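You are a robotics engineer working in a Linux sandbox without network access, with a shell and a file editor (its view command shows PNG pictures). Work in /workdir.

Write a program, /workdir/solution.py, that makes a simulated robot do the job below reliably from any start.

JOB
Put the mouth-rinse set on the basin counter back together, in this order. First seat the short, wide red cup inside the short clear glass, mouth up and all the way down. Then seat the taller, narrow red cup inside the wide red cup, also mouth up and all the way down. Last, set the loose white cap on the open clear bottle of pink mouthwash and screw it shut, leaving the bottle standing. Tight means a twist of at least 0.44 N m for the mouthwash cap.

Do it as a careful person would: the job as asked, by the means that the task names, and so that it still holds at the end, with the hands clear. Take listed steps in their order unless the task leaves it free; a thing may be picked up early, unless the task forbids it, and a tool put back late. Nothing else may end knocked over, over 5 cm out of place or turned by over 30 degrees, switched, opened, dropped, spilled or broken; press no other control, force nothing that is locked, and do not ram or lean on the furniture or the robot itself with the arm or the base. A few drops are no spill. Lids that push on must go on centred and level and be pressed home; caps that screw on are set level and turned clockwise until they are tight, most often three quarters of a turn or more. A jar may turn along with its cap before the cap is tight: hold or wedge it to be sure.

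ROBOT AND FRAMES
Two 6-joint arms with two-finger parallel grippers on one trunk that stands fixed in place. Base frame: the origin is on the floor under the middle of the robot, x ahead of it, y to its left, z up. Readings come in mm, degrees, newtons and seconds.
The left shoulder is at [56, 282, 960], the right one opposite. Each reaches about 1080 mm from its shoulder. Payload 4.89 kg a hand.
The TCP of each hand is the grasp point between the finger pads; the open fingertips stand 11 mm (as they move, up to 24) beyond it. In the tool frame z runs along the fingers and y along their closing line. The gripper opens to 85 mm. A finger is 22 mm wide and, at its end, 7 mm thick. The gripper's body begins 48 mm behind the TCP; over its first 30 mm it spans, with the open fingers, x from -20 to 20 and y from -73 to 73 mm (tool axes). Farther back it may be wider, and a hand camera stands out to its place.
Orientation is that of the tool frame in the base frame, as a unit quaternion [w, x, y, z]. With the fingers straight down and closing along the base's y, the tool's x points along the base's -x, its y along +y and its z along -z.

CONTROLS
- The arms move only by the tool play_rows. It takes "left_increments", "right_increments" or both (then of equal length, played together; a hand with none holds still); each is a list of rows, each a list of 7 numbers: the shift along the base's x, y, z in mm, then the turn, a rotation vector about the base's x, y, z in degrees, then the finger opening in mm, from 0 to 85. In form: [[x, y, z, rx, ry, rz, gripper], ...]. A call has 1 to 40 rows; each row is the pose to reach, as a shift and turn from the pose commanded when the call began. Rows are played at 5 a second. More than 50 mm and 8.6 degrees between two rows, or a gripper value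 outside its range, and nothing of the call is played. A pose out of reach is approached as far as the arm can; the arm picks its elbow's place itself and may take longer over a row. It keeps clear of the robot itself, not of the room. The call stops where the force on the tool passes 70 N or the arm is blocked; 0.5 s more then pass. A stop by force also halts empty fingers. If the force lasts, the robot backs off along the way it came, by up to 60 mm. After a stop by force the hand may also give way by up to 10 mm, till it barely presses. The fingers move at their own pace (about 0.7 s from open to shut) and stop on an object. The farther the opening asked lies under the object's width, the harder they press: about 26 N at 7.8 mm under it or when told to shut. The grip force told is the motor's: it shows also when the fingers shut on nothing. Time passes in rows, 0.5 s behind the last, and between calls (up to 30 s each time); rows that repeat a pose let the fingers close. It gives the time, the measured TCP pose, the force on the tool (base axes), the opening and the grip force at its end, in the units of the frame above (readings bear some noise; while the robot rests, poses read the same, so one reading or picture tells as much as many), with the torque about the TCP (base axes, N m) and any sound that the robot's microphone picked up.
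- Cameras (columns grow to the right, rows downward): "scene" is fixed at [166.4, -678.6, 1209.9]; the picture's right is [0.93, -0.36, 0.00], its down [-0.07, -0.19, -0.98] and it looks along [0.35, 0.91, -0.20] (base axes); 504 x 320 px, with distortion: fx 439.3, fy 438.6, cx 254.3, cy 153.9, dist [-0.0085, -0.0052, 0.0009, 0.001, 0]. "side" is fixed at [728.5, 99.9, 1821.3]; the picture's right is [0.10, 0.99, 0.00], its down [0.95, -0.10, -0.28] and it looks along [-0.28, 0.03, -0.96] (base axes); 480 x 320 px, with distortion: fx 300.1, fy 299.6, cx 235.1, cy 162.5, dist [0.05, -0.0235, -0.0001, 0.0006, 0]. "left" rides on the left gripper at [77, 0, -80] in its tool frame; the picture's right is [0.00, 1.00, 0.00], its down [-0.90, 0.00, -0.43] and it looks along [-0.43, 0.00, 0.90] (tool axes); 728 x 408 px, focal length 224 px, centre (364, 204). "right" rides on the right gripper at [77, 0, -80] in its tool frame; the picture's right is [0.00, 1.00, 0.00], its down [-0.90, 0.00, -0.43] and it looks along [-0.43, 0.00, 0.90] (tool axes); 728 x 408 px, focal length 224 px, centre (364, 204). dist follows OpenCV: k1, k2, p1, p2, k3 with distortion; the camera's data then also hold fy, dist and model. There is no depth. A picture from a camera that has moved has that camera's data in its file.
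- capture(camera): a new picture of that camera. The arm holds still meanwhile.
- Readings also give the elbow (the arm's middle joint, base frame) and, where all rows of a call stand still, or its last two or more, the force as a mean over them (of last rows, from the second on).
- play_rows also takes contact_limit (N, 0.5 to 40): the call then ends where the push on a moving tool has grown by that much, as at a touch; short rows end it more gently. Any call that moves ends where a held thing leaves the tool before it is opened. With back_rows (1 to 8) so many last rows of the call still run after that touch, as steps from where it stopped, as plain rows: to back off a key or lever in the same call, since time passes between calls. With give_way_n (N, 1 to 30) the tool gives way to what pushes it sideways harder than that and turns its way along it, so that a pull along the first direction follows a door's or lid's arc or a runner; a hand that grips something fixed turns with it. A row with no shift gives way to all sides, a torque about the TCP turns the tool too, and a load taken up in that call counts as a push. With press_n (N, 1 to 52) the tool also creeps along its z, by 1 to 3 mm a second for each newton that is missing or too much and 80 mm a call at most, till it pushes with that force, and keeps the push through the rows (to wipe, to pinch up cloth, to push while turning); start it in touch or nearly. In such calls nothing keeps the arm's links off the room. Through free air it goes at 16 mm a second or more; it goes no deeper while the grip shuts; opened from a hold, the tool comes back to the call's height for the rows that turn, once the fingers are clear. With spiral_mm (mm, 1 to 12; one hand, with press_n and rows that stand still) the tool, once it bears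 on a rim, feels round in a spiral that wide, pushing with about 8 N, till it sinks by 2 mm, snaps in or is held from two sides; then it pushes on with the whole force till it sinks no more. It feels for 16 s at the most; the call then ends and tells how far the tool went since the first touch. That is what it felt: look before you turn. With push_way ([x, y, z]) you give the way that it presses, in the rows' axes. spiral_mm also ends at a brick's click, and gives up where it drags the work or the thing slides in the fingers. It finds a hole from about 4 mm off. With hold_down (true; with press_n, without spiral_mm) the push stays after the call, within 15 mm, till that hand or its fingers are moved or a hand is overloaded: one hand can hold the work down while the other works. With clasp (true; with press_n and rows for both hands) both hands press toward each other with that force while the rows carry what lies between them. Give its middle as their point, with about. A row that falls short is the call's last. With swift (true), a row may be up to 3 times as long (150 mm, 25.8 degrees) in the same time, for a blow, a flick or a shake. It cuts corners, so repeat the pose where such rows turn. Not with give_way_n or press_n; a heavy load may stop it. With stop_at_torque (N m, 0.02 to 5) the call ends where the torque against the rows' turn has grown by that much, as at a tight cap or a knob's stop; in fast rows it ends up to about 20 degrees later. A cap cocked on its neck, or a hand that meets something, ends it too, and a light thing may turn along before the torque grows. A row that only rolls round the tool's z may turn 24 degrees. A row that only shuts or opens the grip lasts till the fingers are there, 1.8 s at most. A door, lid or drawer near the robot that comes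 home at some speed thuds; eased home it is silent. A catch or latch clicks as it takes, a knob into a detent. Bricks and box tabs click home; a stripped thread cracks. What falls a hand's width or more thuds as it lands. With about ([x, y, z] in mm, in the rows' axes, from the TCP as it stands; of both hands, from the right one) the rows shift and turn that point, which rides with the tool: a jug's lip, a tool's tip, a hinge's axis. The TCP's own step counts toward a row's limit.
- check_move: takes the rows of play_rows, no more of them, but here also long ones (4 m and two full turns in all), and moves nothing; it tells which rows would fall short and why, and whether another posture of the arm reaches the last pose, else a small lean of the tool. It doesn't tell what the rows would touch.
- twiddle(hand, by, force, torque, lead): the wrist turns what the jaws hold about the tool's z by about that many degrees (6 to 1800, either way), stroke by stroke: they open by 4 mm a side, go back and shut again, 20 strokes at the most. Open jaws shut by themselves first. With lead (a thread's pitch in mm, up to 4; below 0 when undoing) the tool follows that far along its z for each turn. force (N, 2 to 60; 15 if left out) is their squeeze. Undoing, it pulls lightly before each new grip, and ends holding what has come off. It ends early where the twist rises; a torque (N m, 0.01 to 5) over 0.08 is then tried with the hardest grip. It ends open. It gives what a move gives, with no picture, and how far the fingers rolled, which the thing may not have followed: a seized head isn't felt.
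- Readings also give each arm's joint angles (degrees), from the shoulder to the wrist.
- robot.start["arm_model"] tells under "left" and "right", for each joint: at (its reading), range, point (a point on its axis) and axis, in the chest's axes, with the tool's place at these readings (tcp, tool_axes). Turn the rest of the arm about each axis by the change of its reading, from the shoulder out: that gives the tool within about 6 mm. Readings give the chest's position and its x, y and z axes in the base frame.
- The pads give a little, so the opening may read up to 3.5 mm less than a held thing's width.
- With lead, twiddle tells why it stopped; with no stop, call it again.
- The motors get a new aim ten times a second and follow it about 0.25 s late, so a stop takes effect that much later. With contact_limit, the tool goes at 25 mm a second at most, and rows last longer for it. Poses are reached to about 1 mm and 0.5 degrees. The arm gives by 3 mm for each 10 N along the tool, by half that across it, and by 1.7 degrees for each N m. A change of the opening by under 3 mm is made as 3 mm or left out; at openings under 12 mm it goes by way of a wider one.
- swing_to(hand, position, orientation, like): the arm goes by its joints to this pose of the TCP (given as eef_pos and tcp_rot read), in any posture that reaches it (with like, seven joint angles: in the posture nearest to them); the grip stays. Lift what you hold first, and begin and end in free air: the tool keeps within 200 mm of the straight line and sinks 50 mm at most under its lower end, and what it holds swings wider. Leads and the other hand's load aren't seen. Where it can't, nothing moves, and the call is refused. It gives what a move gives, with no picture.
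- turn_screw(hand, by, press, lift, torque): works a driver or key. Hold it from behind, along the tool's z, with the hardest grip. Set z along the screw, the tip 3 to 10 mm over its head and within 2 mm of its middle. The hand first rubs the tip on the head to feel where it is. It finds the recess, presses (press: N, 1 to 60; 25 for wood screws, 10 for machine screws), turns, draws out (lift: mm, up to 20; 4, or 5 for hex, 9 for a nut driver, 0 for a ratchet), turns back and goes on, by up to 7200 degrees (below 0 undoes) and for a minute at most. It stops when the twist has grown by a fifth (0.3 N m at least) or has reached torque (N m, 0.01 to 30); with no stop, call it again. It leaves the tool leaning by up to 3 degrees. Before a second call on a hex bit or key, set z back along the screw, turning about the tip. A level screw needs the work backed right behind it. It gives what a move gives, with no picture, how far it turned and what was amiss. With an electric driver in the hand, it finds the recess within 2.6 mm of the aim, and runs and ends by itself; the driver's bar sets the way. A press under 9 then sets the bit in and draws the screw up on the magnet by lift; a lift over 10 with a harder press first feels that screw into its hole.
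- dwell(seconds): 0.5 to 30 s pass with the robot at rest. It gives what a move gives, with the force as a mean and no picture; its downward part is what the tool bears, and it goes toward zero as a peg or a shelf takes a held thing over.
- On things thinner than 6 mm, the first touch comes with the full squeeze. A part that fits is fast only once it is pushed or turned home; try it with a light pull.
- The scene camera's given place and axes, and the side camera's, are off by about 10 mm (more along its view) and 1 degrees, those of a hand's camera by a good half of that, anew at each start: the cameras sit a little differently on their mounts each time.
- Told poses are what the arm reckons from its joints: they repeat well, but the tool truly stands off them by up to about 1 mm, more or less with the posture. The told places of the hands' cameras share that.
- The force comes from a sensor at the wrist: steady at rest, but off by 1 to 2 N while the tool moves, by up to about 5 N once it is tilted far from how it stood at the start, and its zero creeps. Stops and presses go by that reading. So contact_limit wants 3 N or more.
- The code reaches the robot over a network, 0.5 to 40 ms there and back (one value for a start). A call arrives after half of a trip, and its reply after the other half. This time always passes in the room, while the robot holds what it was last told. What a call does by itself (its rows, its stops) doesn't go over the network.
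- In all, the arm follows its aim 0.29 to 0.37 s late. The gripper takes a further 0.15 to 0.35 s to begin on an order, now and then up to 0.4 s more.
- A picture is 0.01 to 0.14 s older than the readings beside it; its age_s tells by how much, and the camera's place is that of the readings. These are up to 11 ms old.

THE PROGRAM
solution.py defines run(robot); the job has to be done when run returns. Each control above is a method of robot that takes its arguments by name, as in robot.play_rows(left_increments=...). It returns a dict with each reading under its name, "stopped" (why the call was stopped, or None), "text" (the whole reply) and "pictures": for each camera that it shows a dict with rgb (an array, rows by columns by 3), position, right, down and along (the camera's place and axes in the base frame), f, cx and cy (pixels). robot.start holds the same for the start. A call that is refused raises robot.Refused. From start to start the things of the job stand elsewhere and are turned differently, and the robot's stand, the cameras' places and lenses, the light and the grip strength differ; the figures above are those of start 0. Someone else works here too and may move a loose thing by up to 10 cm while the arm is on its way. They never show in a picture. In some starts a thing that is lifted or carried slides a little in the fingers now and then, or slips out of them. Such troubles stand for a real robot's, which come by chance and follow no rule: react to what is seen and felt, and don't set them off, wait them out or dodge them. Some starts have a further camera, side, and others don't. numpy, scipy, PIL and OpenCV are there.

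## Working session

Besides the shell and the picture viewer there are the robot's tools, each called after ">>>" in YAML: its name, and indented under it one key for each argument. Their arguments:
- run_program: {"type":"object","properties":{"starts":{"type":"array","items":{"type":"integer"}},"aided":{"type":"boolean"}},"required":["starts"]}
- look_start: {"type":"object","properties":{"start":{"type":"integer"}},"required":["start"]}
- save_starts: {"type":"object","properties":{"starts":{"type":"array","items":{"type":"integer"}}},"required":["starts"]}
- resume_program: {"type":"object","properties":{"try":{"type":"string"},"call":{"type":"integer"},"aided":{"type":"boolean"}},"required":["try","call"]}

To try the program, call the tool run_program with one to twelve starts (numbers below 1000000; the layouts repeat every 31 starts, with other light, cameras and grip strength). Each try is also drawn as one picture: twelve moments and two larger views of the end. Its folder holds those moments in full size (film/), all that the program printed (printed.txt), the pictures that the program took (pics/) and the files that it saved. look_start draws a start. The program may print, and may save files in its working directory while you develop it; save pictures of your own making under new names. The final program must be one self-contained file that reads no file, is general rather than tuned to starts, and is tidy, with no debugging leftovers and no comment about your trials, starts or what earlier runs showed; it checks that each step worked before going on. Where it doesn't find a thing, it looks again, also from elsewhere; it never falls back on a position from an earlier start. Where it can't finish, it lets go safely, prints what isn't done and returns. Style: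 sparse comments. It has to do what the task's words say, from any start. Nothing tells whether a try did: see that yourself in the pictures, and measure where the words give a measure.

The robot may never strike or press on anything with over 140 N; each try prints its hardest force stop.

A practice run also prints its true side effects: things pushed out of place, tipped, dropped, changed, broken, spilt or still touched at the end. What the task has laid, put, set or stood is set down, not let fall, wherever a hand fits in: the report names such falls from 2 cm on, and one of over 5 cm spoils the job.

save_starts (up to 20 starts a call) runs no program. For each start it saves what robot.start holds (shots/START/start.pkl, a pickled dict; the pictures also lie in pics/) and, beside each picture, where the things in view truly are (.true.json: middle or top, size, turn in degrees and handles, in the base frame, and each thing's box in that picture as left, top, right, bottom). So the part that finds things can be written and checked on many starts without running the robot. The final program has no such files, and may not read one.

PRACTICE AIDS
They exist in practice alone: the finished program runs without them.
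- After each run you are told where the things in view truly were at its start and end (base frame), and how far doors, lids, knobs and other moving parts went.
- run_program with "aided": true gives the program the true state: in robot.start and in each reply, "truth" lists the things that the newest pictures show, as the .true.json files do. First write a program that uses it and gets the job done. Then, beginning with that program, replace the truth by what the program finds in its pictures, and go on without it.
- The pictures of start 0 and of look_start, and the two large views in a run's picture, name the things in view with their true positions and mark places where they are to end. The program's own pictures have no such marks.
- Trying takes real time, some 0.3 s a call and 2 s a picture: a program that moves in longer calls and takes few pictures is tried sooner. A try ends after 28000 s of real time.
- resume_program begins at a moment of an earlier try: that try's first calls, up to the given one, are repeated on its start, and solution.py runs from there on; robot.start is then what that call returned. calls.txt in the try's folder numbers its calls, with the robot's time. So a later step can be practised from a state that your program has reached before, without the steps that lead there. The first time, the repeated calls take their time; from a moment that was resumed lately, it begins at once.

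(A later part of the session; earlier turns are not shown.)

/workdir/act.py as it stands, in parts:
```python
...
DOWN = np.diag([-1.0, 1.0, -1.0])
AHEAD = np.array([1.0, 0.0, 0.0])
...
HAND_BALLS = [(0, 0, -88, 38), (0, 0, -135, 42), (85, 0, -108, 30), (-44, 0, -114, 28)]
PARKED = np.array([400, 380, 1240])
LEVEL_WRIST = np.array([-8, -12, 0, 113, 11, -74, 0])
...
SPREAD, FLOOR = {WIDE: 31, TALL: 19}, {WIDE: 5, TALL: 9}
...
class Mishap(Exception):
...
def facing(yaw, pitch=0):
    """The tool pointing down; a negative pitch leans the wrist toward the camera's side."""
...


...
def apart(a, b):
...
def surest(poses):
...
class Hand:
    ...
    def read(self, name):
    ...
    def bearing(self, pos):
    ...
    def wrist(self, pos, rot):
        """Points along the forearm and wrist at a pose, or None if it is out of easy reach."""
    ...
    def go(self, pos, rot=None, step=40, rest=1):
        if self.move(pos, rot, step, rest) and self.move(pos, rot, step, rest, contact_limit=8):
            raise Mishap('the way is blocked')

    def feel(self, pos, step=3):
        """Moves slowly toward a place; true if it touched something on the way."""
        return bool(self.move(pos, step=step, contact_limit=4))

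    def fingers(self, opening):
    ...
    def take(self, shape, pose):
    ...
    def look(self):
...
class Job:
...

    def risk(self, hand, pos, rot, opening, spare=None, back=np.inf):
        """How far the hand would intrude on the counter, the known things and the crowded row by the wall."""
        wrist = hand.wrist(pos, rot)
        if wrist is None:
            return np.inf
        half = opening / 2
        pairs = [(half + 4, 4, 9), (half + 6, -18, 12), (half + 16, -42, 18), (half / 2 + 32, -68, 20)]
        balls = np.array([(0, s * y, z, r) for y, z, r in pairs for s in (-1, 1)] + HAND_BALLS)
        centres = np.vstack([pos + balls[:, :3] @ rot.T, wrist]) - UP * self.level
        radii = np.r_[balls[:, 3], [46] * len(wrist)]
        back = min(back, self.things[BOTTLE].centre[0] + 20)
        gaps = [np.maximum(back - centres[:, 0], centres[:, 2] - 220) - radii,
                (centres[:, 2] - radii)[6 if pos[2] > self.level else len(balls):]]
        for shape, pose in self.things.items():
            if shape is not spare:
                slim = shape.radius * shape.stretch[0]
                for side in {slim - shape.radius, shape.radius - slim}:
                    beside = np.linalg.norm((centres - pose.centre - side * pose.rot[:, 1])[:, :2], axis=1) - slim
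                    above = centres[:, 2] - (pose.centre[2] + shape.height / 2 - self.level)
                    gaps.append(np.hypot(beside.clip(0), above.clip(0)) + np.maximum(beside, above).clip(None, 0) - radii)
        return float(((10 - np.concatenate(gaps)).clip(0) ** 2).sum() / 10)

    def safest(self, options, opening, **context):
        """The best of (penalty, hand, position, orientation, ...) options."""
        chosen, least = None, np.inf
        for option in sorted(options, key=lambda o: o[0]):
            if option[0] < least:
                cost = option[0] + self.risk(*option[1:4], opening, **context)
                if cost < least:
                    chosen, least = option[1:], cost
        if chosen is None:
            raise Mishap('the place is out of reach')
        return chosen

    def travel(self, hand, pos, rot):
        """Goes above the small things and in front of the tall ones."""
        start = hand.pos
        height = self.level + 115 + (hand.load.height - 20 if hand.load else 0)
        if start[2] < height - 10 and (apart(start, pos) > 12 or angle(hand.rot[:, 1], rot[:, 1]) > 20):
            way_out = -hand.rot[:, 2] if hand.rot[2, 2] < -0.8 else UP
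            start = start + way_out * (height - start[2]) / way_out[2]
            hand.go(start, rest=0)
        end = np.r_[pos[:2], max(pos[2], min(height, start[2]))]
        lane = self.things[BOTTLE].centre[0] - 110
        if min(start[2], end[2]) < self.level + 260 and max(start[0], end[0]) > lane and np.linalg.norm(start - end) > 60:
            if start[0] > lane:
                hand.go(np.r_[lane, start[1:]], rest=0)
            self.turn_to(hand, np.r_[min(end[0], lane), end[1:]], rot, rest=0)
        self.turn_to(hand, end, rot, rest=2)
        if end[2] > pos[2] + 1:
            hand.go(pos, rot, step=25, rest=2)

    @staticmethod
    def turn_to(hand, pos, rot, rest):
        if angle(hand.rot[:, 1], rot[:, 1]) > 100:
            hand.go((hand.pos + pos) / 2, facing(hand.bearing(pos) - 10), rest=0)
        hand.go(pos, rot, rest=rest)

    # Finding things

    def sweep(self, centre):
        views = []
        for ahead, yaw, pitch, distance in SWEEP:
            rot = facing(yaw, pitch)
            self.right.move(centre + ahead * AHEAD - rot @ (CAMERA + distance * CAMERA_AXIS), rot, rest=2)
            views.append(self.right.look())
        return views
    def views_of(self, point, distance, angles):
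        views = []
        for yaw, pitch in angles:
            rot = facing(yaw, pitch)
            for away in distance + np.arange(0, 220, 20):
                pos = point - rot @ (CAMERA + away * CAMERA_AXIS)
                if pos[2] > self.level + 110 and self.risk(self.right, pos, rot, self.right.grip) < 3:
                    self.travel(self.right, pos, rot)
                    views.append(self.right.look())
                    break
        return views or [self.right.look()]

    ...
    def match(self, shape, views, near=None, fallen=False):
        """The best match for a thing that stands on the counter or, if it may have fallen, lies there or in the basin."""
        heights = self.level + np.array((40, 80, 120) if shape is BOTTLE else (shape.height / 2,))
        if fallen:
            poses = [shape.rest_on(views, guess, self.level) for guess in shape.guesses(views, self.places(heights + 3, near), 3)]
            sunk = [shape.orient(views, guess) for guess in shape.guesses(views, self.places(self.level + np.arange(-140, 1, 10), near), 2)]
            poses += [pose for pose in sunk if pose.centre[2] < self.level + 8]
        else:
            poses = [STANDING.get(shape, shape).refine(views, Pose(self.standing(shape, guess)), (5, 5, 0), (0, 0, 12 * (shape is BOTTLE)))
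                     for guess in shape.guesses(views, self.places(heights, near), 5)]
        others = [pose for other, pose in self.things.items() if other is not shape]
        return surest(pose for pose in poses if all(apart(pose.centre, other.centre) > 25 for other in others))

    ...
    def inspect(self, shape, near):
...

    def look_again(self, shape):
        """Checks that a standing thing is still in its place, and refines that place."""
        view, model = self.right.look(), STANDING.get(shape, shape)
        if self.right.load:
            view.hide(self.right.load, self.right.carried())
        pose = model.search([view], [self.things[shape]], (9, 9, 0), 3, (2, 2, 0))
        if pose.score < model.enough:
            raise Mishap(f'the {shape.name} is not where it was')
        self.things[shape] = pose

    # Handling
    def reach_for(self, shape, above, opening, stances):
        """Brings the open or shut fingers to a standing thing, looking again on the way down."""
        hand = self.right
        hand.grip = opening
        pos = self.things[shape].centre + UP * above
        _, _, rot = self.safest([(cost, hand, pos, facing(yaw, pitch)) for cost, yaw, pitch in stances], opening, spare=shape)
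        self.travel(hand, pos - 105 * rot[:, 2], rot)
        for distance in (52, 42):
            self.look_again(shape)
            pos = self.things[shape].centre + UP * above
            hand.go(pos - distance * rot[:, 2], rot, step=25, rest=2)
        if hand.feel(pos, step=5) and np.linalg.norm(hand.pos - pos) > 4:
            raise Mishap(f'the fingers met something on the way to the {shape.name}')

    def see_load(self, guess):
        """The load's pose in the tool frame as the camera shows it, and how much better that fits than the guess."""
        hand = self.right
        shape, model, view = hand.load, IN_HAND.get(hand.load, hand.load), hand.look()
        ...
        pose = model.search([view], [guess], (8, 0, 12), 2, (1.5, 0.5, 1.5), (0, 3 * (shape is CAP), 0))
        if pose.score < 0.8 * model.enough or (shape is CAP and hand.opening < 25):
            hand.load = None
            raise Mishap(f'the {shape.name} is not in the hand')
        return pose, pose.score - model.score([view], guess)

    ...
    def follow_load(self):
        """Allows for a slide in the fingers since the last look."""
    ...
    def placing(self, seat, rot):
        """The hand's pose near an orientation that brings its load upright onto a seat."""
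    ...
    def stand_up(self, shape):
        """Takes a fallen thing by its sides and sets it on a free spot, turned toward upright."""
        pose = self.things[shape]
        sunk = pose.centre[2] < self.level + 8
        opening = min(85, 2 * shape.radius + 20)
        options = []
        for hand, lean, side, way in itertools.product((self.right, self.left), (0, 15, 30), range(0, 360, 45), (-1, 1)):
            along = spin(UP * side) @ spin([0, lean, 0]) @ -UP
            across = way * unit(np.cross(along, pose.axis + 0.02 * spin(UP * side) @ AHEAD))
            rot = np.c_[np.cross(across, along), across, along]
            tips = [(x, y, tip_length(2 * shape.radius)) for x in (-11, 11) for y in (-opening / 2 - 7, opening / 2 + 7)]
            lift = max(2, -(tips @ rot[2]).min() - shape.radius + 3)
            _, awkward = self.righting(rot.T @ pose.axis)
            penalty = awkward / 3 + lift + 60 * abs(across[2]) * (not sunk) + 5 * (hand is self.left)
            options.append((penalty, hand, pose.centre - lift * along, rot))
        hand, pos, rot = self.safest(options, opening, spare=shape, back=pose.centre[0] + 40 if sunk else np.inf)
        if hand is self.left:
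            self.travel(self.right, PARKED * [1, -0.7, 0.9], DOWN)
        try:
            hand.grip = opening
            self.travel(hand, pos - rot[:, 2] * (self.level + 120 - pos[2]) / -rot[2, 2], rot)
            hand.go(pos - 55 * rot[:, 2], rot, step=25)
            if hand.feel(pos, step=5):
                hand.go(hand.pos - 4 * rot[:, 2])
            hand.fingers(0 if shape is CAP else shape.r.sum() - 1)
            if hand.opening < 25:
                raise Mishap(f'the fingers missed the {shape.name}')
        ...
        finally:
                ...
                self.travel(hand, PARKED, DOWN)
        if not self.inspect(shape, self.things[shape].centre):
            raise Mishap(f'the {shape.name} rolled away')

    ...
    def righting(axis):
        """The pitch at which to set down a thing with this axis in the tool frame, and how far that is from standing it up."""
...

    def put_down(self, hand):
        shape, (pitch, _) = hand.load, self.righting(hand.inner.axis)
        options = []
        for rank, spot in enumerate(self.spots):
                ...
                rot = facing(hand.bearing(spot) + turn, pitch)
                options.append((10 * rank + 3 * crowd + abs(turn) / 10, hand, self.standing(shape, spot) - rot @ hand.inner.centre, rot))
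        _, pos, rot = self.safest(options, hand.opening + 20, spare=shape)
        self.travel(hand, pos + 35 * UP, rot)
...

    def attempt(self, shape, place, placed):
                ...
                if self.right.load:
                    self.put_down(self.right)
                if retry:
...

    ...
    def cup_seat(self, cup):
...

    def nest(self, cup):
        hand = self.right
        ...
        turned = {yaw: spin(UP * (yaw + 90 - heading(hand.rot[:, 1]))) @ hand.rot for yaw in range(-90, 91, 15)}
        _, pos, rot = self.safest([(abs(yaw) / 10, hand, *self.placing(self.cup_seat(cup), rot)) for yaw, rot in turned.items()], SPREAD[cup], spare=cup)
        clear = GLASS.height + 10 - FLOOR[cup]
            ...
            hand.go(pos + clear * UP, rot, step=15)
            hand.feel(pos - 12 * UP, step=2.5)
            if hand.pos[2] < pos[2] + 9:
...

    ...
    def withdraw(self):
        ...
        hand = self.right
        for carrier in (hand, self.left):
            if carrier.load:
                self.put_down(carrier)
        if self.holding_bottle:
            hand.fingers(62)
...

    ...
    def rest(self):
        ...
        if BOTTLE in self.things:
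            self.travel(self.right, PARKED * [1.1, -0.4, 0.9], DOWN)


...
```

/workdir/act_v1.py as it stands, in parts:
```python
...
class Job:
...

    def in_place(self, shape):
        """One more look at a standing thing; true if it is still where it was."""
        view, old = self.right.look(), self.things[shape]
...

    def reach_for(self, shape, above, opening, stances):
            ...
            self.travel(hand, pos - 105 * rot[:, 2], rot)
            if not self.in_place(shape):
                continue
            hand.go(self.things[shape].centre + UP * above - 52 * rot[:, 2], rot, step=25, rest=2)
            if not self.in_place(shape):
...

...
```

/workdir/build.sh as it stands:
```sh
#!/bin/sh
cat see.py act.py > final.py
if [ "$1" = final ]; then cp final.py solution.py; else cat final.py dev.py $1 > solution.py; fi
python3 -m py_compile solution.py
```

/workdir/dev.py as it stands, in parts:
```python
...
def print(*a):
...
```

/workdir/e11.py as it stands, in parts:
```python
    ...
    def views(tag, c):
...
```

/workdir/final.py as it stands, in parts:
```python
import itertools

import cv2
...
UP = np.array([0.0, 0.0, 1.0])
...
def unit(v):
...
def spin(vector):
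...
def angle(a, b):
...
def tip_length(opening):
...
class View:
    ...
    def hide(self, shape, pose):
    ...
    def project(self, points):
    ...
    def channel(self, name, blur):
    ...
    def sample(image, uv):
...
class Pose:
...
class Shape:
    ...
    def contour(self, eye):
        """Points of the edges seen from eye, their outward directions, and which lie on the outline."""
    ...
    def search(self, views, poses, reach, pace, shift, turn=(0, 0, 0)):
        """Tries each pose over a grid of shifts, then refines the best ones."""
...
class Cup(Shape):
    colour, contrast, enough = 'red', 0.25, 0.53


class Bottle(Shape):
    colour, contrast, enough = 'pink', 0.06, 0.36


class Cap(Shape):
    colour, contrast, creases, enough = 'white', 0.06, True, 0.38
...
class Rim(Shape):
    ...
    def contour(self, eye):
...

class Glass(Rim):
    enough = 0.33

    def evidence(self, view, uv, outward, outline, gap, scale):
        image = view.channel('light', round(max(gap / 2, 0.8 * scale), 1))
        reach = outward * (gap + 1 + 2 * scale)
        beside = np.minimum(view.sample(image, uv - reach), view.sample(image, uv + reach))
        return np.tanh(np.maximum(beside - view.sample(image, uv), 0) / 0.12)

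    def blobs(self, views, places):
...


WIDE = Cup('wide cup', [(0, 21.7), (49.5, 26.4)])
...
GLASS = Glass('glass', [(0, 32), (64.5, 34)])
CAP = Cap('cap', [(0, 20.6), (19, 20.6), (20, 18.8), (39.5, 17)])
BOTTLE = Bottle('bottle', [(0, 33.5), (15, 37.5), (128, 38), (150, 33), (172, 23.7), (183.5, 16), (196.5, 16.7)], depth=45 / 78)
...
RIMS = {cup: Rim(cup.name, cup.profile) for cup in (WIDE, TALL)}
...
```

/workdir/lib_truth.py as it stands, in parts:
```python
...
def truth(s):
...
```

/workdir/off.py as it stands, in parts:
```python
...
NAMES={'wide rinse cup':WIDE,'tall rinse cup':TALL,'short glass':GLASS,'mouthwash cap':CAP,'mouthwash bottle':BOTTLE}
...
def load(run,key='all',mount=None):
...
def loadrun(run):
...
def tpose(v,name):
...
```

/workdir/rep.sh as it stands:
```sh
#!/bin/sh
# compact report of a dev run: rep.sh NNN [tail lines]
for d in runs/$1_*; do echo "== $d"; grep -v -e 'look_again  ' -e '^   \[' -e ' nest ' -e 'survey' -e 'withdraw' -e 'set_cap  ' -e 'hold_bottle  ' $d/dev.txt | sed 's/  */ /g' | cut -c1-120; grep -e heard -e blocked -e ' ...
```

View /workdir/v/a.png

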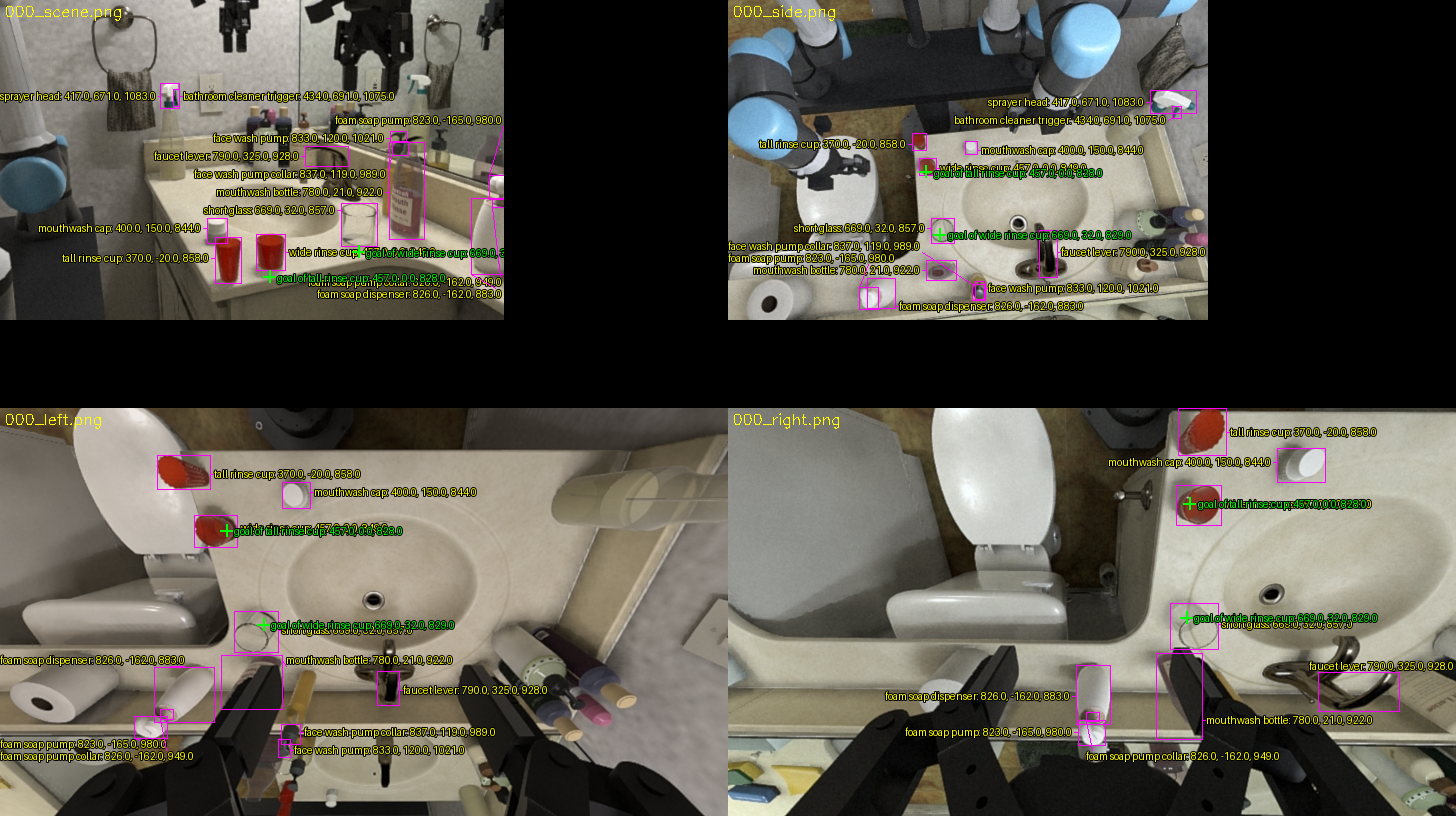

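```bash
cd /workdir && cat > t13.py <<'E'
from off import *
import glob,pickle,os
S=[]
for d in sorted(glob.glob('runs/01[678]_*')+glob.glob('runs/020_*')):
    if not os.path.exists(d+'/log.pkl'): continue
    try: V=loadrun(d[5:])
    except Exception as e: print(d,e); continue
    for i,v in enumerate(V):
        v.run=d[5:]; v.i=i
        if 'survey' in v.tag: continue
        if any(k in v.tag for k in ('nest','follow_load','in_place','look_again','set_cap')):
            v.cache={}; S.append(v)
pickle.dump(S,open('close.pkl','wb'))
from collections import Counter
print(Counter(v.tag for v in S))
E
time python3 t13.py; grep -i -e fell -e drop -e side runs/018_start0/printed.txt | head
```

```text
Counter({'reach_for/look_again': 70, 'reach_for/in_place': 56, 'nest': 48, 'nest/follow_load': 47, 'nest/seated': 45, 'set_cap/measure_bottle': 34, 'nest/look_again': 32, 'nest/in_place': 16, 'set_cap': 13, 'set_cap/follow_load': 7, 'nest/check_load': 4})
real	0m23.556s
user	0m23.474s
sys	0m5.388s
```

```bash
cd /workdir && cat > t14.py <<'E'
from off import *
S=pickle.load(open('close.pkl','rb'))
class G2(Glass):
    def evidence(self, view, uv, outward, outline, gap, scale):
        image = view.channel('light', round(max(gap / 2, 0.8 * scale), 1))
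        reach = outward * (gap + 1 + 2 * scale)
        a,b,c = view.sample(image, uv - reach), view.sample(image, uv + reach), view.sample(image, uv)
        dark=np.minimum(a,b)-c
        bright=(c-np.maximum(a,b))*(b<-0.8)
        return np.tanh(np.maximum(np.maximum(dark,bright), 0) / 0.12)
g2=G2('g',GLASS.profile)
seen=set()
for v in S:
    if v.tag in('nest/look_again','nest/in_place'):
        key=(v.run,round(v.tcp[2]/10))
        if key in seen: continue
        seen.add(key)
        p=tpose(v,'short glass'); p.centre[2]=856.2
        held='tall rinse cup' if v.tcp[2]>1000 or v.truth['wide rinse cup']['centre'][2]<860 else 'wide rinse cup'
        v.hide(NAMES[held],tpose(v,held))
        out=[]
        for m in (GLASS,g2):
            t=m.search([v],[p],(9,9,0),3,(2,2,0))
            f=max(m.search([v],[Pose(p.centre+spin(UP*a)@[d,0,0])],(9,9,0),3,(2,2,0)).score for a in range(0,360,60) for d in (40,80))
            out.append(f'{t.score:.2f} {t.centre-p.centre} false {f:.2f}')
        if held[0]=='t':
            m=RIMS[WIDE]; p=tpose(v,'wide rinse cup'); t=m.search([v],[p],(9,9,0),3,(2,2,0))
            f=max(m.search([v],[Pose(p.centre+spin(UP*a)@[d,0,0])],(9,9,0),3,(2,2,0)).score for a in range(0,360,60) for d in (40,80))
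            out.append(f'rim {t.score:.2f} {t.centre-p.centre} false {f:.2f}')
        print(v.run,v.i,held[:4],np.round((p.centre-v.tcp)@v.tool),' | '.join(out))
E
time python3 t14.py
```

```text
016_start1 11 wide [ -1. -74. 130.] 0.96 [-1.3 -0.1  0. ] false 0.22 | 0.96 [-1.3 -0.1  0. ] false 0.22
016_start1 19 tall [  1. -74. 149.] 0.92 [-1.5  0.1  0. ] false 0.25 | 0.92 [-1.5  0.1  0. ] false 0.25 | rim 0.89 [-1.6  0.2  0. ] false 0.77
017_start1 22 wide [ -2. -74. 131.] 0.96 [-1.2 -0.3  0. ] false 0.23 | 0.94 [-1.  -0.2  0. ] false 0.22
017_start1 31 tall [ -1. -74. 153.] 0.87 [-0.8 -0.2  0. ] false 0.28 | 0.88 [-0.7 -0.1  0. ] false 0.27 | rim 0.87 [-0.2 -0.   0. ] false 0.87
018_start0 12 wide [ -0.  76. 131.] 0.95 [0.1 0.3 0. ] false 0.21 | 0.95 [0.1 0.3 0. ] false 0.23
018_start0 21 tall [  1.  76. 151.] 0.84 [-0.3  0.1  0. ] false 0.23 | 0.84 [-0.3  0.1  0. ] false 0.30 | rim 0.83 [-0.2 -0.2  0. ] false 0.83
018_start14 12 wide [ -2. -76. 130.] 0.55 [-1.6  0.1  0. ] false 0.24 | 0.90 [-1.3  0.8  0. ] false 0.24
018_start14 21 tall [  1. -75. 151.] 0.52 [-1.6  0.4  0. ] false 0.21 | 0.85 [-1.6  0.5  0. ] false 0.23 | rim 0.83 [-1.1  0.6  0. ] false 0.83
018_start17 23 wide [ -1. -74. 132.] 0.56 [-1.8 -1.   0. ] false 0.30 | 0.60 [-1.8 -0.5  0. ] false 0.30
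018_start17 32 tall [ -1. -73. 152.] 0.50 [-1.8 -0.6  0. ] false 0.25 | 0.52 [-2.2 -0.9  0. ] false 0.25 | rim 0.81 [-0.3 -1.7  0. ] false 0.81
018_start2 12 wide [ -3.  75. 131.] 0.84 [-0.4 -0.1  0. ] false 0.22 | 0.84 [-0.5 -0.1  0. ] false 0.22
018_start2 21 tall [  0.  75. 150.] 0.79 [-1.1 -0.5  0. ] false 0.17 | 0.79 [-1.2 -0.5  0. ] false 0.23 | rim 0.85 [-0.6 -0.3  0. ] false 0.52
018_start3 12 wide [ -1.  76. 131.] 0.95 [-0.4 -1.6  0. ] false 0.21 | 0.95 [-0.4 -1.6  0. ] false 0.21
018_start3 21 tall [  2.  75. 151.] 0.83 [-0.8 -1.9  0. ] false 0.21 | 0.83 [-0.8 -1.9  0. ] false 0.21 | rim 0.77 [-0.7 -1.5  0. ] false 0.17
018_start6 12 wide [  6. -74. 131.] 0.60 [ 0.4 -0.   0. ] false 0.26 | 0.89 [ 0.5 -0.1  0. ] false 0.37
018_start6 21 tall [ -2. -75. 156.] 0.59 [-0.4  1.2  0. ] false 0.21 | 0.77 [ 1.3 -1.4  0. ] false 0.22 | rim 0.84 [-0.5  0.1  0. ] false 0.83
020_start0 11 wide [  1.  75. 132.] 0.96 [1.1 0.3 0. ] false 0.26 | 0.96 [1.1 0.3 0. ] false 0.28
020_start0 32 tall [  0.  76. 152.] 0.79 [-0.1 -0.5  0. ] false 0.24 | 0.79 [-0.1 -0.5  0. ] false 0.28 | rim 0.83 [-0.  -0.5  0. ] false 0.83
020_start17 11 wide [  0. -74. 131.] 0.66 [-0.3 -1.4  0. ] false 0.22 | 0.66 [-0.3 -1.4  0. ] false 0.24
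020_start17 19 tall [ -2. -75. 151.] 0.73 [-1.6 -0.8  0. ] false 0.18 | 0.73 [-1.6 -0.8  0. ] false 0.26 | rim 0.87 [-0.3 -1.3  0. ] false 0.88
020_start17 52 tall [-20. -97. 152.] 0.29 [3.8 2.7 0. ] false 0.27 | 0.64 [-0.7 -0.7  0. ] false 0.31 | rim 0.72 [ 1.1 -1.6  0. ] false 0.73
020_start4 11 wide [  1. -74. 130.] 0.50 [-0.7 -1.1  0. ] false 0.20 | 0.84 [-0.4 -1.1  0. ] false 0.24
020_start4 19 tall [  0. -75. 152.] 0.28 [-0.5 -7.3  0. ] false 0.19 | 0.72 [-0.4 -0.9  0. ] false 0.20 | rim 0.77 [-0.5 -1.5  0. ] false 0.77
020_start5 11 wide [ -2. -75. 130.] 0.63 [-0.5  0.1  0. ] false 0.31 | 0.81 [-0.6  0.8  0. ] false 0.31
020_start5 19 tall [  2.  75. 150.] 0.86 [ 1.  -2.2  0. ] false 0.26 | 0.86 [ 1.  -2.2  0. ] false 0.26 | rim 0.78 [ 1.  -2.4  0. ] false 0.33
020_start6 25 wide [ -1. -75. 130.] 0.61 [-0.6  0.2  0. ] false 0.24 | 0.88 [-0.3 -0.1  0. ] false 0.30
020_start6 33 tall [  1. -74. 152.] 0.63 [-0.8  1.   0. ] false 0.27 | 0.86 [ 1.  -1.1  0. ] false 0.30 | rim 0.85 [-0.8 -0.4  0. ] false 0.82
020_start6 72 tall [ -1. -74. 150.] 0.58 [-0.9  0.6  0. ] false 0.25 | 0.86 [ 0.9 -0.9  0. ] false 0.27 | rim 0.84 [-0.7 -0.1  0. ] false 0.72
020_start7 11 wide [ -1. -75. 131.] 0.67 [-0.4 -0.4  0. ] false 0.43 | 0.70 [-0.4 -0.4  0. ] false 0.43
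020_start7 19 tall [  0.  77. 152.] 0.71 [-1.8 -0.2  0. ] false 0.33 | 0.76 [-1.6 -0.   0. ] false 0.36 | rim 0.87 [-1.2 -0.1  0. ] false 0.87
real	0m11.014s
user	0m9.592s
sys	0m1.069s
```

```bash
cd /workdir && python3 - <<'E'
import re
s=open('see.py').read()
s=s.replace('''        beside = np.minimum(view.sample(image, uv - reach), view.sample(image, uv + reach))
        return np.tanh(np.maximum(beside - view.sample(image, uv), 0) / 0.12)
''','''        inside, rim, outside = (view.sample(image, uv + side * reach) for side in (-1, 0, 1))
        dark, bright = np.minimum(inside, outside) - rim, (rim - np.maximum(inside, outside)) * (outside < -0.8)
        return np.tanh(np.maximum(dark, bright).clip(0) / 0.12)
''')
s=s.replace('''class Glass(Rim):
    enough = 0.33
''','''class Glass(Rim):
    """The rim shows as a dark line, or as a bright one before a dark ground."""
    enough = 0.38
''')
s=s.replace('''    colour, contrast, enough = 'red', 0.25, 0.53
''','''    colour, contrast, enough = 'red', 0.25, 0.53

    def filled(self, view, pose):
        """The share of the outline's inside that is red."""
        points = self.contour((view.origin - pose.centre) @ pose.rot)[0] @ pose.rot.T
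        uv = view.project(pose.centre + np.array([0.5, 0.8])[:, None, None] * points)
        return np.average(view.sample(view.channel('red', 1), uv) > 0.4, weights=view.sample(view.clear, uv) + 1e-6)
''')
open('see.py','w').write(s)

a=open('act.py').read()
def rep(x,y,n=1):
    global a
    assert a.count(x)>=1,x
    a=a.replace(x,y)
rep("PARKED = np.array([400, 380, 1240])","PARKED, RESTING = np.array([290, 420, 1310]), np.array([440, -150, 1120])")
rep("self.travel(self.right, PARKED * [1.1, -0.4, 0.9], DOWN)","self.travel(self.right, RESTING, DOWN)")
rep('''            raise Mishap('the way is blocked')
''','''            raise Mishap('the way is blocked')
        if np.linalg.norm(self.pos - pos) > 20:
            raise Mishap('the arm falls short')
''')
rep('''                    self.travel(self.right, pos, rot)
                    views.append(self.right.look())
''','''                    with contextlib.suppress(Mishap):
                        self.travel(self.right, pos, rot)
                    views.append(self.right.look())
''')
rep('''        if pose.score < 0.8 * model.enough or (shape is CAP and hand.opening < 25):
            hand.load = None
            raise Mishap(f'the {shape.name} is not in the hand')
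''','''        if hand.opening < 25 if shape is CAP else shape.filled(view, guess) < 0.3:
            hand.load = None
            raise Mishap(f'the {shape.name} is not in the hand')
        if pose.score < 0.8 * model.enough:
            raise Mishap(f'the {shape.name} sits askew in the hand')
''')
# stand_up with the right hand alone
old=a[a.index("        options = []\n        for hand, lean, side, way"):a.index("        if not self.inspect(shape, self.things[shape].centre):")]
rep(old,'''        options = []
        for lean, side, way in itertools.product((0, 15, 30), range(0, 360, 45), (-1, 1)):
            along = spin(UP * side) @ spin([0, lean, 0]) @ -UP
            across = way * unit(np.cross(along, pose.axis + 0.02 * spin(UP * side) @ AHEAD))
            rot = np.c_[np.cross(across, along), across, along]
            tips = [(x, y, tip_length(2 * shape.radius)) for x in (-11, 11) for y in (-opening / 2 - 7, opening / 2 + 7)]
            lift = max(2, -(tips @ rot[2]).min() - shape.radius + 3)
            _, awkward = self.righting(rot.T @ pose.axis)
            options.append((awkward / 3 + lift + 60 * abs(across[2]) * (not sunk), pose.centre - lift * along, rot))
        pos, rot = self.safest(options, opening, spare=shape, back=pose.centre[0] + 40 if sunk else np.inf)
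        hand.grip = opening
        self.travel(pos - rot[:, 2] * (self.level + 120 - pos[2]) / -rot[2, 2], rot)
        hand.go(pos - 55 * rot[:, 2], rot, step=25)
        if hand.feel(pos, step=5):
            hand.go(hand.pos - 4 * rot[:, 2])
        hand.fingers(0 if shape is CAP else shape.r.sum() - 1)
        if hand.opening < 25:
            raise Mishap(f'the fingers missed the {shape.name}')
        hand.take(shape, pose)
        self.put_down()
''')
rep('''        pose = self.things[shape]
        sunk =''','''        hand, pose = self.right, self.things[shape]
        sunk =''')
rep("def risk(self, hand, pos, rot, opening","def risk(self, pos, rot, opening")
rep("wrist = hand.wrist(pos, rot)\n        if wrist is None:","wrist = self.right.wrist(pos, rot)\n        if wrist is None:")
rep("(penalty, hand, position, orientation, ...) options","(penalty, position, orientation) options")
rep("self.risk(*option[1:4], opening","self.risk(*option[1:], opening")
rep('''    def travel(self, hand, pos, rot):
        """Goes above the small things and in front of the tall ones."""
        start = hand.pos
''','''    def travel(self, pos, rot):
        """Goes above the small things and in front of the tall ones."""
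        hand, start = self.right, self.right.pos
''')
rep("self.turn_to(hand, ","hand.turn_to(")
old=a[a.index("    @staticmethod\n    def turn_to"):a.index("    # Finding things")]
rep(old,'')
rep('''    def feel(self''','''    def turn_to(self, pos, rot, rest):
        """Takes a wide turn by way of the middle of the wrist's range."""
        if angle(self.rot[:, 1], rot[:, 1]) > 100:
            self.go((self.pos + pos) / 2, facing(self.bearing(pos) - 10), rest=0)
        self.go(pos, rot, rest=rest)

    def feel(self''')
rep("self.risk(self.right, ","self.risk(")
rep("self.travel(self.right, ","self.travel(")
rep("self.travel(hand, ","self.travel(")
rep("_, _, rot = self.safest([(cost, hand, pos, facing","_, rot = self.safest([(cost, pos, facing")
rep('''    def put_down(self, hand):
        shape, (pitch, _) = hand.load, self.righting(hand.inner.axis)
''','''    def put_down(self):
        hand = self.right
        shape, (pitch, _) = hand.load, self.righting(hand.inner.axis)
''')
rep("abs(turn) / 10, hand, self.standing","abs(turn) / 10, self.standing")
rep("_, pos, rot = self.safest(options, hand.opening + 20","pos, rot = self.safest(options, hand.opening + 20")
rep("self.put_down(self.right)","self.put_down()")
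rep('''        for carrier in (hand, self.left):
            if carrier.load:
                self.put_down(carrier)
''','''        if hand.load:
            self.put_down()
''')
old=a[a.index("        _, pos, rot = self.safest([(abs(yaw) / 10, hand, *self.placing"):a.index("            hand.feel(pos - 12 * UP, step=2.5)")]
rep(old,'''        pos, rot = self.safest([(abs(yaw) / 10, *self.placing(self.cup_seat(cup), rot)) for yaw, rot in turned.items()], SPREAD[cup], spare=cup)
        clear = GLASS.height + 10 - FLOOR[cup]
        for _ in range(3):
            self.look_past_load(pos + (clear + 35) * UP, rot)
            pos, rot = self.placing(self.cup_seat(cup), rot)
            hand.go(pos + (clear + 20) * UP, rot, step=25)
            hand.go(pos + clear * UP, rot, step=15)
''')
rep('''    def nest(self, cup):''','''    def look_past_load(self, over, rot):
        """From beside the place over the glass, the camera shows both the glass and the cup in the hand."""
        hand = self.right
        asides = [over + side * 75 * rot[:, 1] for side in (-1, 1)]
        costs = [apart(hand.pos, aside) / 30 + self.risk(aside, rot, hand.grip, spare=hand.load) for aside in asides]
        for k in np.argsort(costs):
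            if costs[k] < min(costs) + 15:
                self.travel(asides[k], rot)
                self.follow_load()
                if self.in_place(GLASS):
                    return
        raise Mishap('the glass is not where it was')

    def nest(self, cup):''')
rep('''    def look_again(self, shape):
        """Checks that a standing thing is still in its place, and refines that place."""''','''    def in_place(self, shape):
        """Looks whether a standing thing is still in its place, and refines that place."""''')
rep('''        if pose.score < model.enough:
            raise Mishap(f'the {shape.name} is not where it was')
        self.things[shape] = pose
''','''        if pose.score > model.enough:
            self.things[shape] = pose
        return pose.score > model.enough
''')
rep('''            self.look_again(shape)
''','''            if not self.in_place(shape):
                raise Mishap(f'the {shape.name} is not where it was')
''')
rep('''        others = [pose for other, pose in self.things.items() if other is not shape]
        return surest(''','''        if BOTTLE in self.things and shape is not BOTTLE:
            # What seems to lie well behind the bottle is in the mirror.
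            poses = [pose for pose in poses if pose.centre[0] < self.things[BOTTLE].centre[0] + 95]
        others = [pose for other, pose in self.things.items() if other is not shape]
        return surest(''')
open('act.py','w').write(a)
s=open('see.py').read().replace('import itertools\n','import contextlib\nimport itertools\n');open('see.py','w').write(s)
d=open('dev.py').read().replace('look_again','in_place');open('dev.py','w').write(d)
r=open('rep.sh').read().replace("look_again  ","in_place True");open('rep.sh','w').write(r)
E
./build.sh; python3 -m pyflakes final.py 2>/dev/null; grep -n "hand, " act.py | head -40
cat > t15.py <<'E'
from off import *
S=pickle.load(open('close.pkl','rb'))
for v in S:
    if v.tag in('nest','nest/follow_load'):
        out=[]
        for n in ('wide rinse cup','tall rinse cup'):
            d=(np.array(v.truth[n]['centre'])-v.tcp)@v.tool
            if np.linalg.norm(d)<70: out.append((n[:4],round(NAMES[n].filled(v,Pose(v.tcp+v.tool@[0,0,29 if n[0]=='w' else 38])),2),np.round(d)))
        if not out: out=[('none',round(WIDE.filled(v,Pose(v.tcp+v.tool@[0,0,29])),2))]
        if out[0][1]<0.9: print(v.run,v.i,v.tag,out)
E
python3 t15.py
```

```text
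236:        hand, start = self.right, self.right.pos
392:        hand, before = self.right, self.load_seen
406:        hand, pose = self.right, self.things[shape]
017_start1 20 nest [('wide', np.float64(0.47), array([ 0.,  0., 28.]))]
017_start1 21 nest/follow_load [('wide', np.float64(0.49), array([-0., -0., 28.]))]
017_start1 23 nest/follow_load [('wide', np.float64(0.48), array([-1., -0., 27.]))]
017_start1 29 nest [('tall', np.float64(0.2), array([-0.,  1., 38.]))]
017_start1 30 nest/follow_load [('tall', np.float64(0.26), array([-0.,  1., 38.]))]
017_start1 32 nest/follow_load [('tall', np.float64(0.17), array([-0.,  0., 38.]))]
018_start0 10 nest [('wide', np.float64(0.46), array([ 0., -0., 29.]))]
018_start0 11 nest/follow_load [('wide', np.float64(0.47), array([ 1., -0., 28.]))]
018_start0 13 nest/follow_load [('wide', np.float64(0.56), array([ 1.,  1., 28.]))]
018_start0 19 nest [('tall', np.float64(0.22), array([ 1.,  1., 38.]))]
018_start0 20 nest/follow_load [('tall', np.float64(0.47), array([ 0.,  0., 38.]))]
018_start0 22 nest/follow_load [('tall', np.float64(0.37), array([-0.,  1., 38.]))]
018_start14 10 nest [('wide', np.float64(0.55), array([-1., -1., 27.]))]
018_start14 11 nest/follow_load [('wide', np.float64(0.57), array([-1., -0., 27.]))]
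018_start14 13 nest/follow_load [('wide', np.float64(0.52), array([-1., -1., 27.]))]
018_start14 19 nest [('tall', np.float64(0.47), array([-0.,  0., 37.]))]
018_start14 20 nest/follow_load [('tall', np.float64(0.47), array([-0., -0., 37.]))]
018_start14 22 nest/follow_load [('tall', np.float64(0.38), array([-0.,  0., 37.]))]
018_start17 10 nest [('none', np.float64(0.0))]
018_start17 21 nest [('wide', np.float64(0.47), array([-0., -0., 28.])), ('tall', np.float64(0.56), array([-66., -10.,  20.]))]
018_start17 22 nest/follow_load [('wide', np.float64(0.49), array([-0., -0., 28.]))]
018_start17 24 nest/follow_load [('wide', np.float64(0.47), array([ 0.,  0., 28.]))]
018_start17 30 nest [('tall', np.float64(0.56), array([ 0.,  0., 38.]))]
018_start17 31 nest/follow_load [('tall', np.float64(0.56), array([ 0.,  0., 38.]))]
018_start2 10 nest [('wide', np.float64(0.6), array([-1., -0., 28.]))]
018_start2 11 nest/follow_load [('wide', np.float64(0.61), array([-1., -0., 28.]))]
018_start2 13 nest/follow_load [('wide', np.float64(0.57), array([-1., -0., 28.]))]
018_start2 19 nest [('tall', np.float64(0.48), array([-0.,  0., 37.]))]
018_start2 20 nest/follow_load [('tall', np.float64(0.48), array([-1., -0., 36.]))]
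018_start2 22 nest/follow_load [('tall', np.float64(0.39), array([-0., -1., 37.]))]
018_start3 10 nest [('wide', np.float64(0.47), array([ 0.,  1., 27.]))]
018_start3 11 nest/follow_load [('wide', np.float64(0.52), array([ 0.,  1., 27.]))]
018_start3 13 nest/follow_load [('wide', np.float64(0.52), array([ 0.,  1., 27.]))]
018_start3 19 nest [('tall', np.float64(0.44), array([ 0.,  1., 38.]))]
018_start3 20 nest/follow_load [('tall', np.float64(0.64), array([ 0.,  1., 38.]))]
018_start3 22 nest/follow_load [('tall', np.float64(0.54), array([ 0.,  1., 38.]))]
018_start6 10 nest [('wide', np.float64(0.58), array([ 0., -0., 29.]))]
018_start6 11 nest/follow_load [('wide', np.float64(0.57), array([ 1., -0., 28.]))]
018_start6 13 nest/follow_load [('wide', np.float64(0.56), array([ 0.,  0., 28.]))]
018_start6 19 nest [('tall', np.float64(0.39), array([ 0.,  1., 38.]))]
018_start6 20 nest/follow_load [('tall', np.float64(0.4), array([ 0.,  0., 39.]))]
018_start6 22 nest/follow_load [('tall', np.float64(0.28), array([-0.,  1., 38.]))]
020_start0 10 nest [('wide', np.float64(0.45), array([ 1.,  0., 28.]))]
020_start0 12 nest/follow_load [('wide', np.float64(0.44), array([ 1.,  1., 29.]))]
020_start0 31 nest [('tall', np.float64(0.16), array([-0., -0., 39.]))]
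020_start0 33 nest/follow_load [('tall', np.float64(0.13), array([-0.,  1., 39.]))]
020_start0 69 nest [('tall', np.float64(0.2), array([ 0.,  0., 38.]))]
020_start0 71 nest/follow_load [('tall', np.float64(0.13), array([ 0.,  1., 38.]))]
020_start0 101 nest [('tall', np.float64(0.11), array([ 0.,  0., 39.]))]
020_start0 103 nest/follow_load [('tall', np.float64(0.11), array([-1., -0., 39.]))]
020_start0 139 nest [('tall', np.float64(0.27), array([ 0.,  0., 39.]))]
020_start0 141 nest/follow_load [('tall', np.float64(0.16), array([-0., -0., 38.]))]
020_start0 181 nest [('tall', np.float64(0.26), array([ 0.,  1., 38.]))]
020_start0 183 nest/follow_load [('tall', np.float64(0.18), array([ 0.,  1., 39.]))]
020_start0 217 nest [('tall', np.float64(0.21), array([ 0.,  0., 38.]))]
020_start0 219 nest/follow_load [('tall', np.float64(0.13), array([ 0., -0., 38.]))]
020_start17 10 nest [('wide', np.float64(0.59), array([ 0.,  1., 28.]))]
020_start17 12 nest/follow_load [('wide', np.float64(0.58), array([-1.,  1., 29.]))]
020_start17 18 nest [('tall', np.float64(0.62), array([ 0.,  1., 38.]))]
020_start17 20 nest/follow_load [('tall', np.float64(0.43), array([-0.,  1., 38.]))]
020_start17 51 nest [('tall', np.float64(0.65), array([ 0.,  1., 39.]))]
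020_start17 90 nest [('tall', np.float64(0.38), array([-0.,  0., 38.]))]
020_start17 92 nest/follow_load [('tall', np.float64(0.38), array([-0.,  0., 38.]))]
020_start4 10 nest [('wide', np.float64(0.51), array([ 2.,  1., 27.]))]
020_start4 12 nest/follow_load [('wide', np.float64(0.56), array([ 1.,  2., 28.]))]
020_start4 18 nest [('tall', np.float64(0.3), array([ 1.,  1., 38.]))]
020_start4 33 nest [('tall', np.float64(0.25), array([ 1.,  1., 39.]))]
020_start4 48 nest [('tall', np.float64(0.24), array([ 0., -0., 38.]))]
020_start4 63 nest [('tall', np.float64(0.26), array([ 1.,  1., 39.]))]
020_start4 78 nest [('tall', np.float64(0.24), array([ 1.,  1., 39.]))]
020_start4 93 nest [('tall', np.float64(0.26), array([ 1.,  1., 38.]))]
020_start4 108 nest [('tall', np.float64(0.27), array([ 0.,  2., 38.]))]
020_start4 123 nest [('tall', np.float64(0.25), array([ 1.,  0., 38.]))]
020_start4 138 nest [('tall', np.float64(0.24), array([ 0.,  1., 39.]))]
020_start4 153 nest [('tall', np.float64(0.26), array([ 1., -0., 38.]))]
020_start5 10 nest [('wide', np.float64(0.52), array([ 0.,  1., 28.]))]
020_start5 12 nest/follow_load [('wide', np.float64(0.51), array([ 1.,  0., 27.]))]
020_start5 18 nest [('tall', np.float64(0.35), array([ 1., -0., 37.]))]
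020_start5 20 nest/follow_load [('tall', np.float64(0.27), array([ 1.,  0., 37.]))]
020_start5 71 nest [('tall', np.float64(0.28), array([ 1., -0., 37.]))]
020_start5 86 nest [('tall', np.float64(0.28), array([ 1.,  0., 37.]))]
020_start5 88 nest/follow_load [('tall', np.float64(0.22), array([ 1.,  0., 38.]))]
020_start6 10 nest [('wide', np.float64(0.0), array([-29., -42.,  28.]))]
020_start6 24 nest [('wide', np.float64(0.57), array([-1.,  1., 28.]))]
020_start6 26 nest/follow_load [('wide', np.float64(0.64), array([-1.,  0., 28.]))]
020_start6 32 nest [('tall', np.float64(0.37), array([-1.,  0., 38.]))]
020_start6 34 nest/follow_load [('tall', np.float64(0.38), array([-0.,  1., 38.]))]
020_start6 71 nest [('tall', np.float64(0.31), array([ 0.,  0., 37.]))]
020_start6 73 nest/follow_load [('tall', np.float64(0.39), array([ 0.,  1., 37.]))]
020_start7 10 nest [('wide', np.float64(0.56), array([-0.,  1., 28.]))]
020_start7 12 nest/follow_load [('wide', np.float64(0.52), array([-0.,  1., 29.]))]
020_start7 18 nest [('tall', np.float64(0.3), array([ 0.,  1., 38.]))]
020_start7 20 nest/follow_load [('tall', np.float64(0.32), array([-1.,  0., 37.]))]
020_start7 54 nest [('tall', np.float64(0.32), array([ 0.,  0., 39.]))]
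020_start7 56 nest/follow_load [('tall', np.float64(0.33), array([-0., -0., 38.]))]
```

```bash
cd /workdir && cat > t15.py <<'E'
from off import *
S=pickle.load(open('close.pkl','rb'))
def filled(self, view, pose,th):
    points = self.contour((view.origin - pose.centre) @ pose.rot)[0] @ pose.rot.T
    uv = view.project(pose.centre + np.array([0.5, 0.8])[:, None, None] * points)
    return np.average(view.sample(view.channel('red', 1), uv) > th, weights=view.sample(view.clear, uv) + 1e-6)
for th in (0.15,0.2,0.25,0.3):
    T=[];F=[]
    for v in S:
        for n in ('wide rinse cup','tall rinse cup'):
            if n not in v.truth: continue
            d=(np.array(v.truth[n]['centre'])-v.tcp)@v.tool
            g=np.array([0,0,29 if n[0]=='w' else 38])
            f=filled(NAMES[n],v,Pose(v.tcp+v.tool@g),th)
            if np.linalg.norm(d-g)<5: T.append(f)
            elif v.tag in ('nest/seated','set_cap/measure_bottle'): F.append(f)
    print(th,np.percentile(T,[0,5,50]).round(2)*100,np.percentile(F,[50,90,100]).round(2)*100)
E
python3 t15.py
```

```text
0.15 [70. 71. 79.] [35. 71. 79.]
0.2 [64. 70. 78.] [34. 69. 77.]
0.25 [47. 51. 74.] [33. 68. 77.]
0.3 [37. 41. 66.] [33. 66. 75.]
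```

```bash
cd /workdir && sed -i "s/uv) > 0.4, weights/uv) > 0.2, weights/" see.py && ./build.sh && grep -n "weights" see.py
```

```text
243:        return np.average(view.sample(view.channel('red', 1), uv) > 0.2, weights=view.sample(view.clear, uv) + 1e-6)
```

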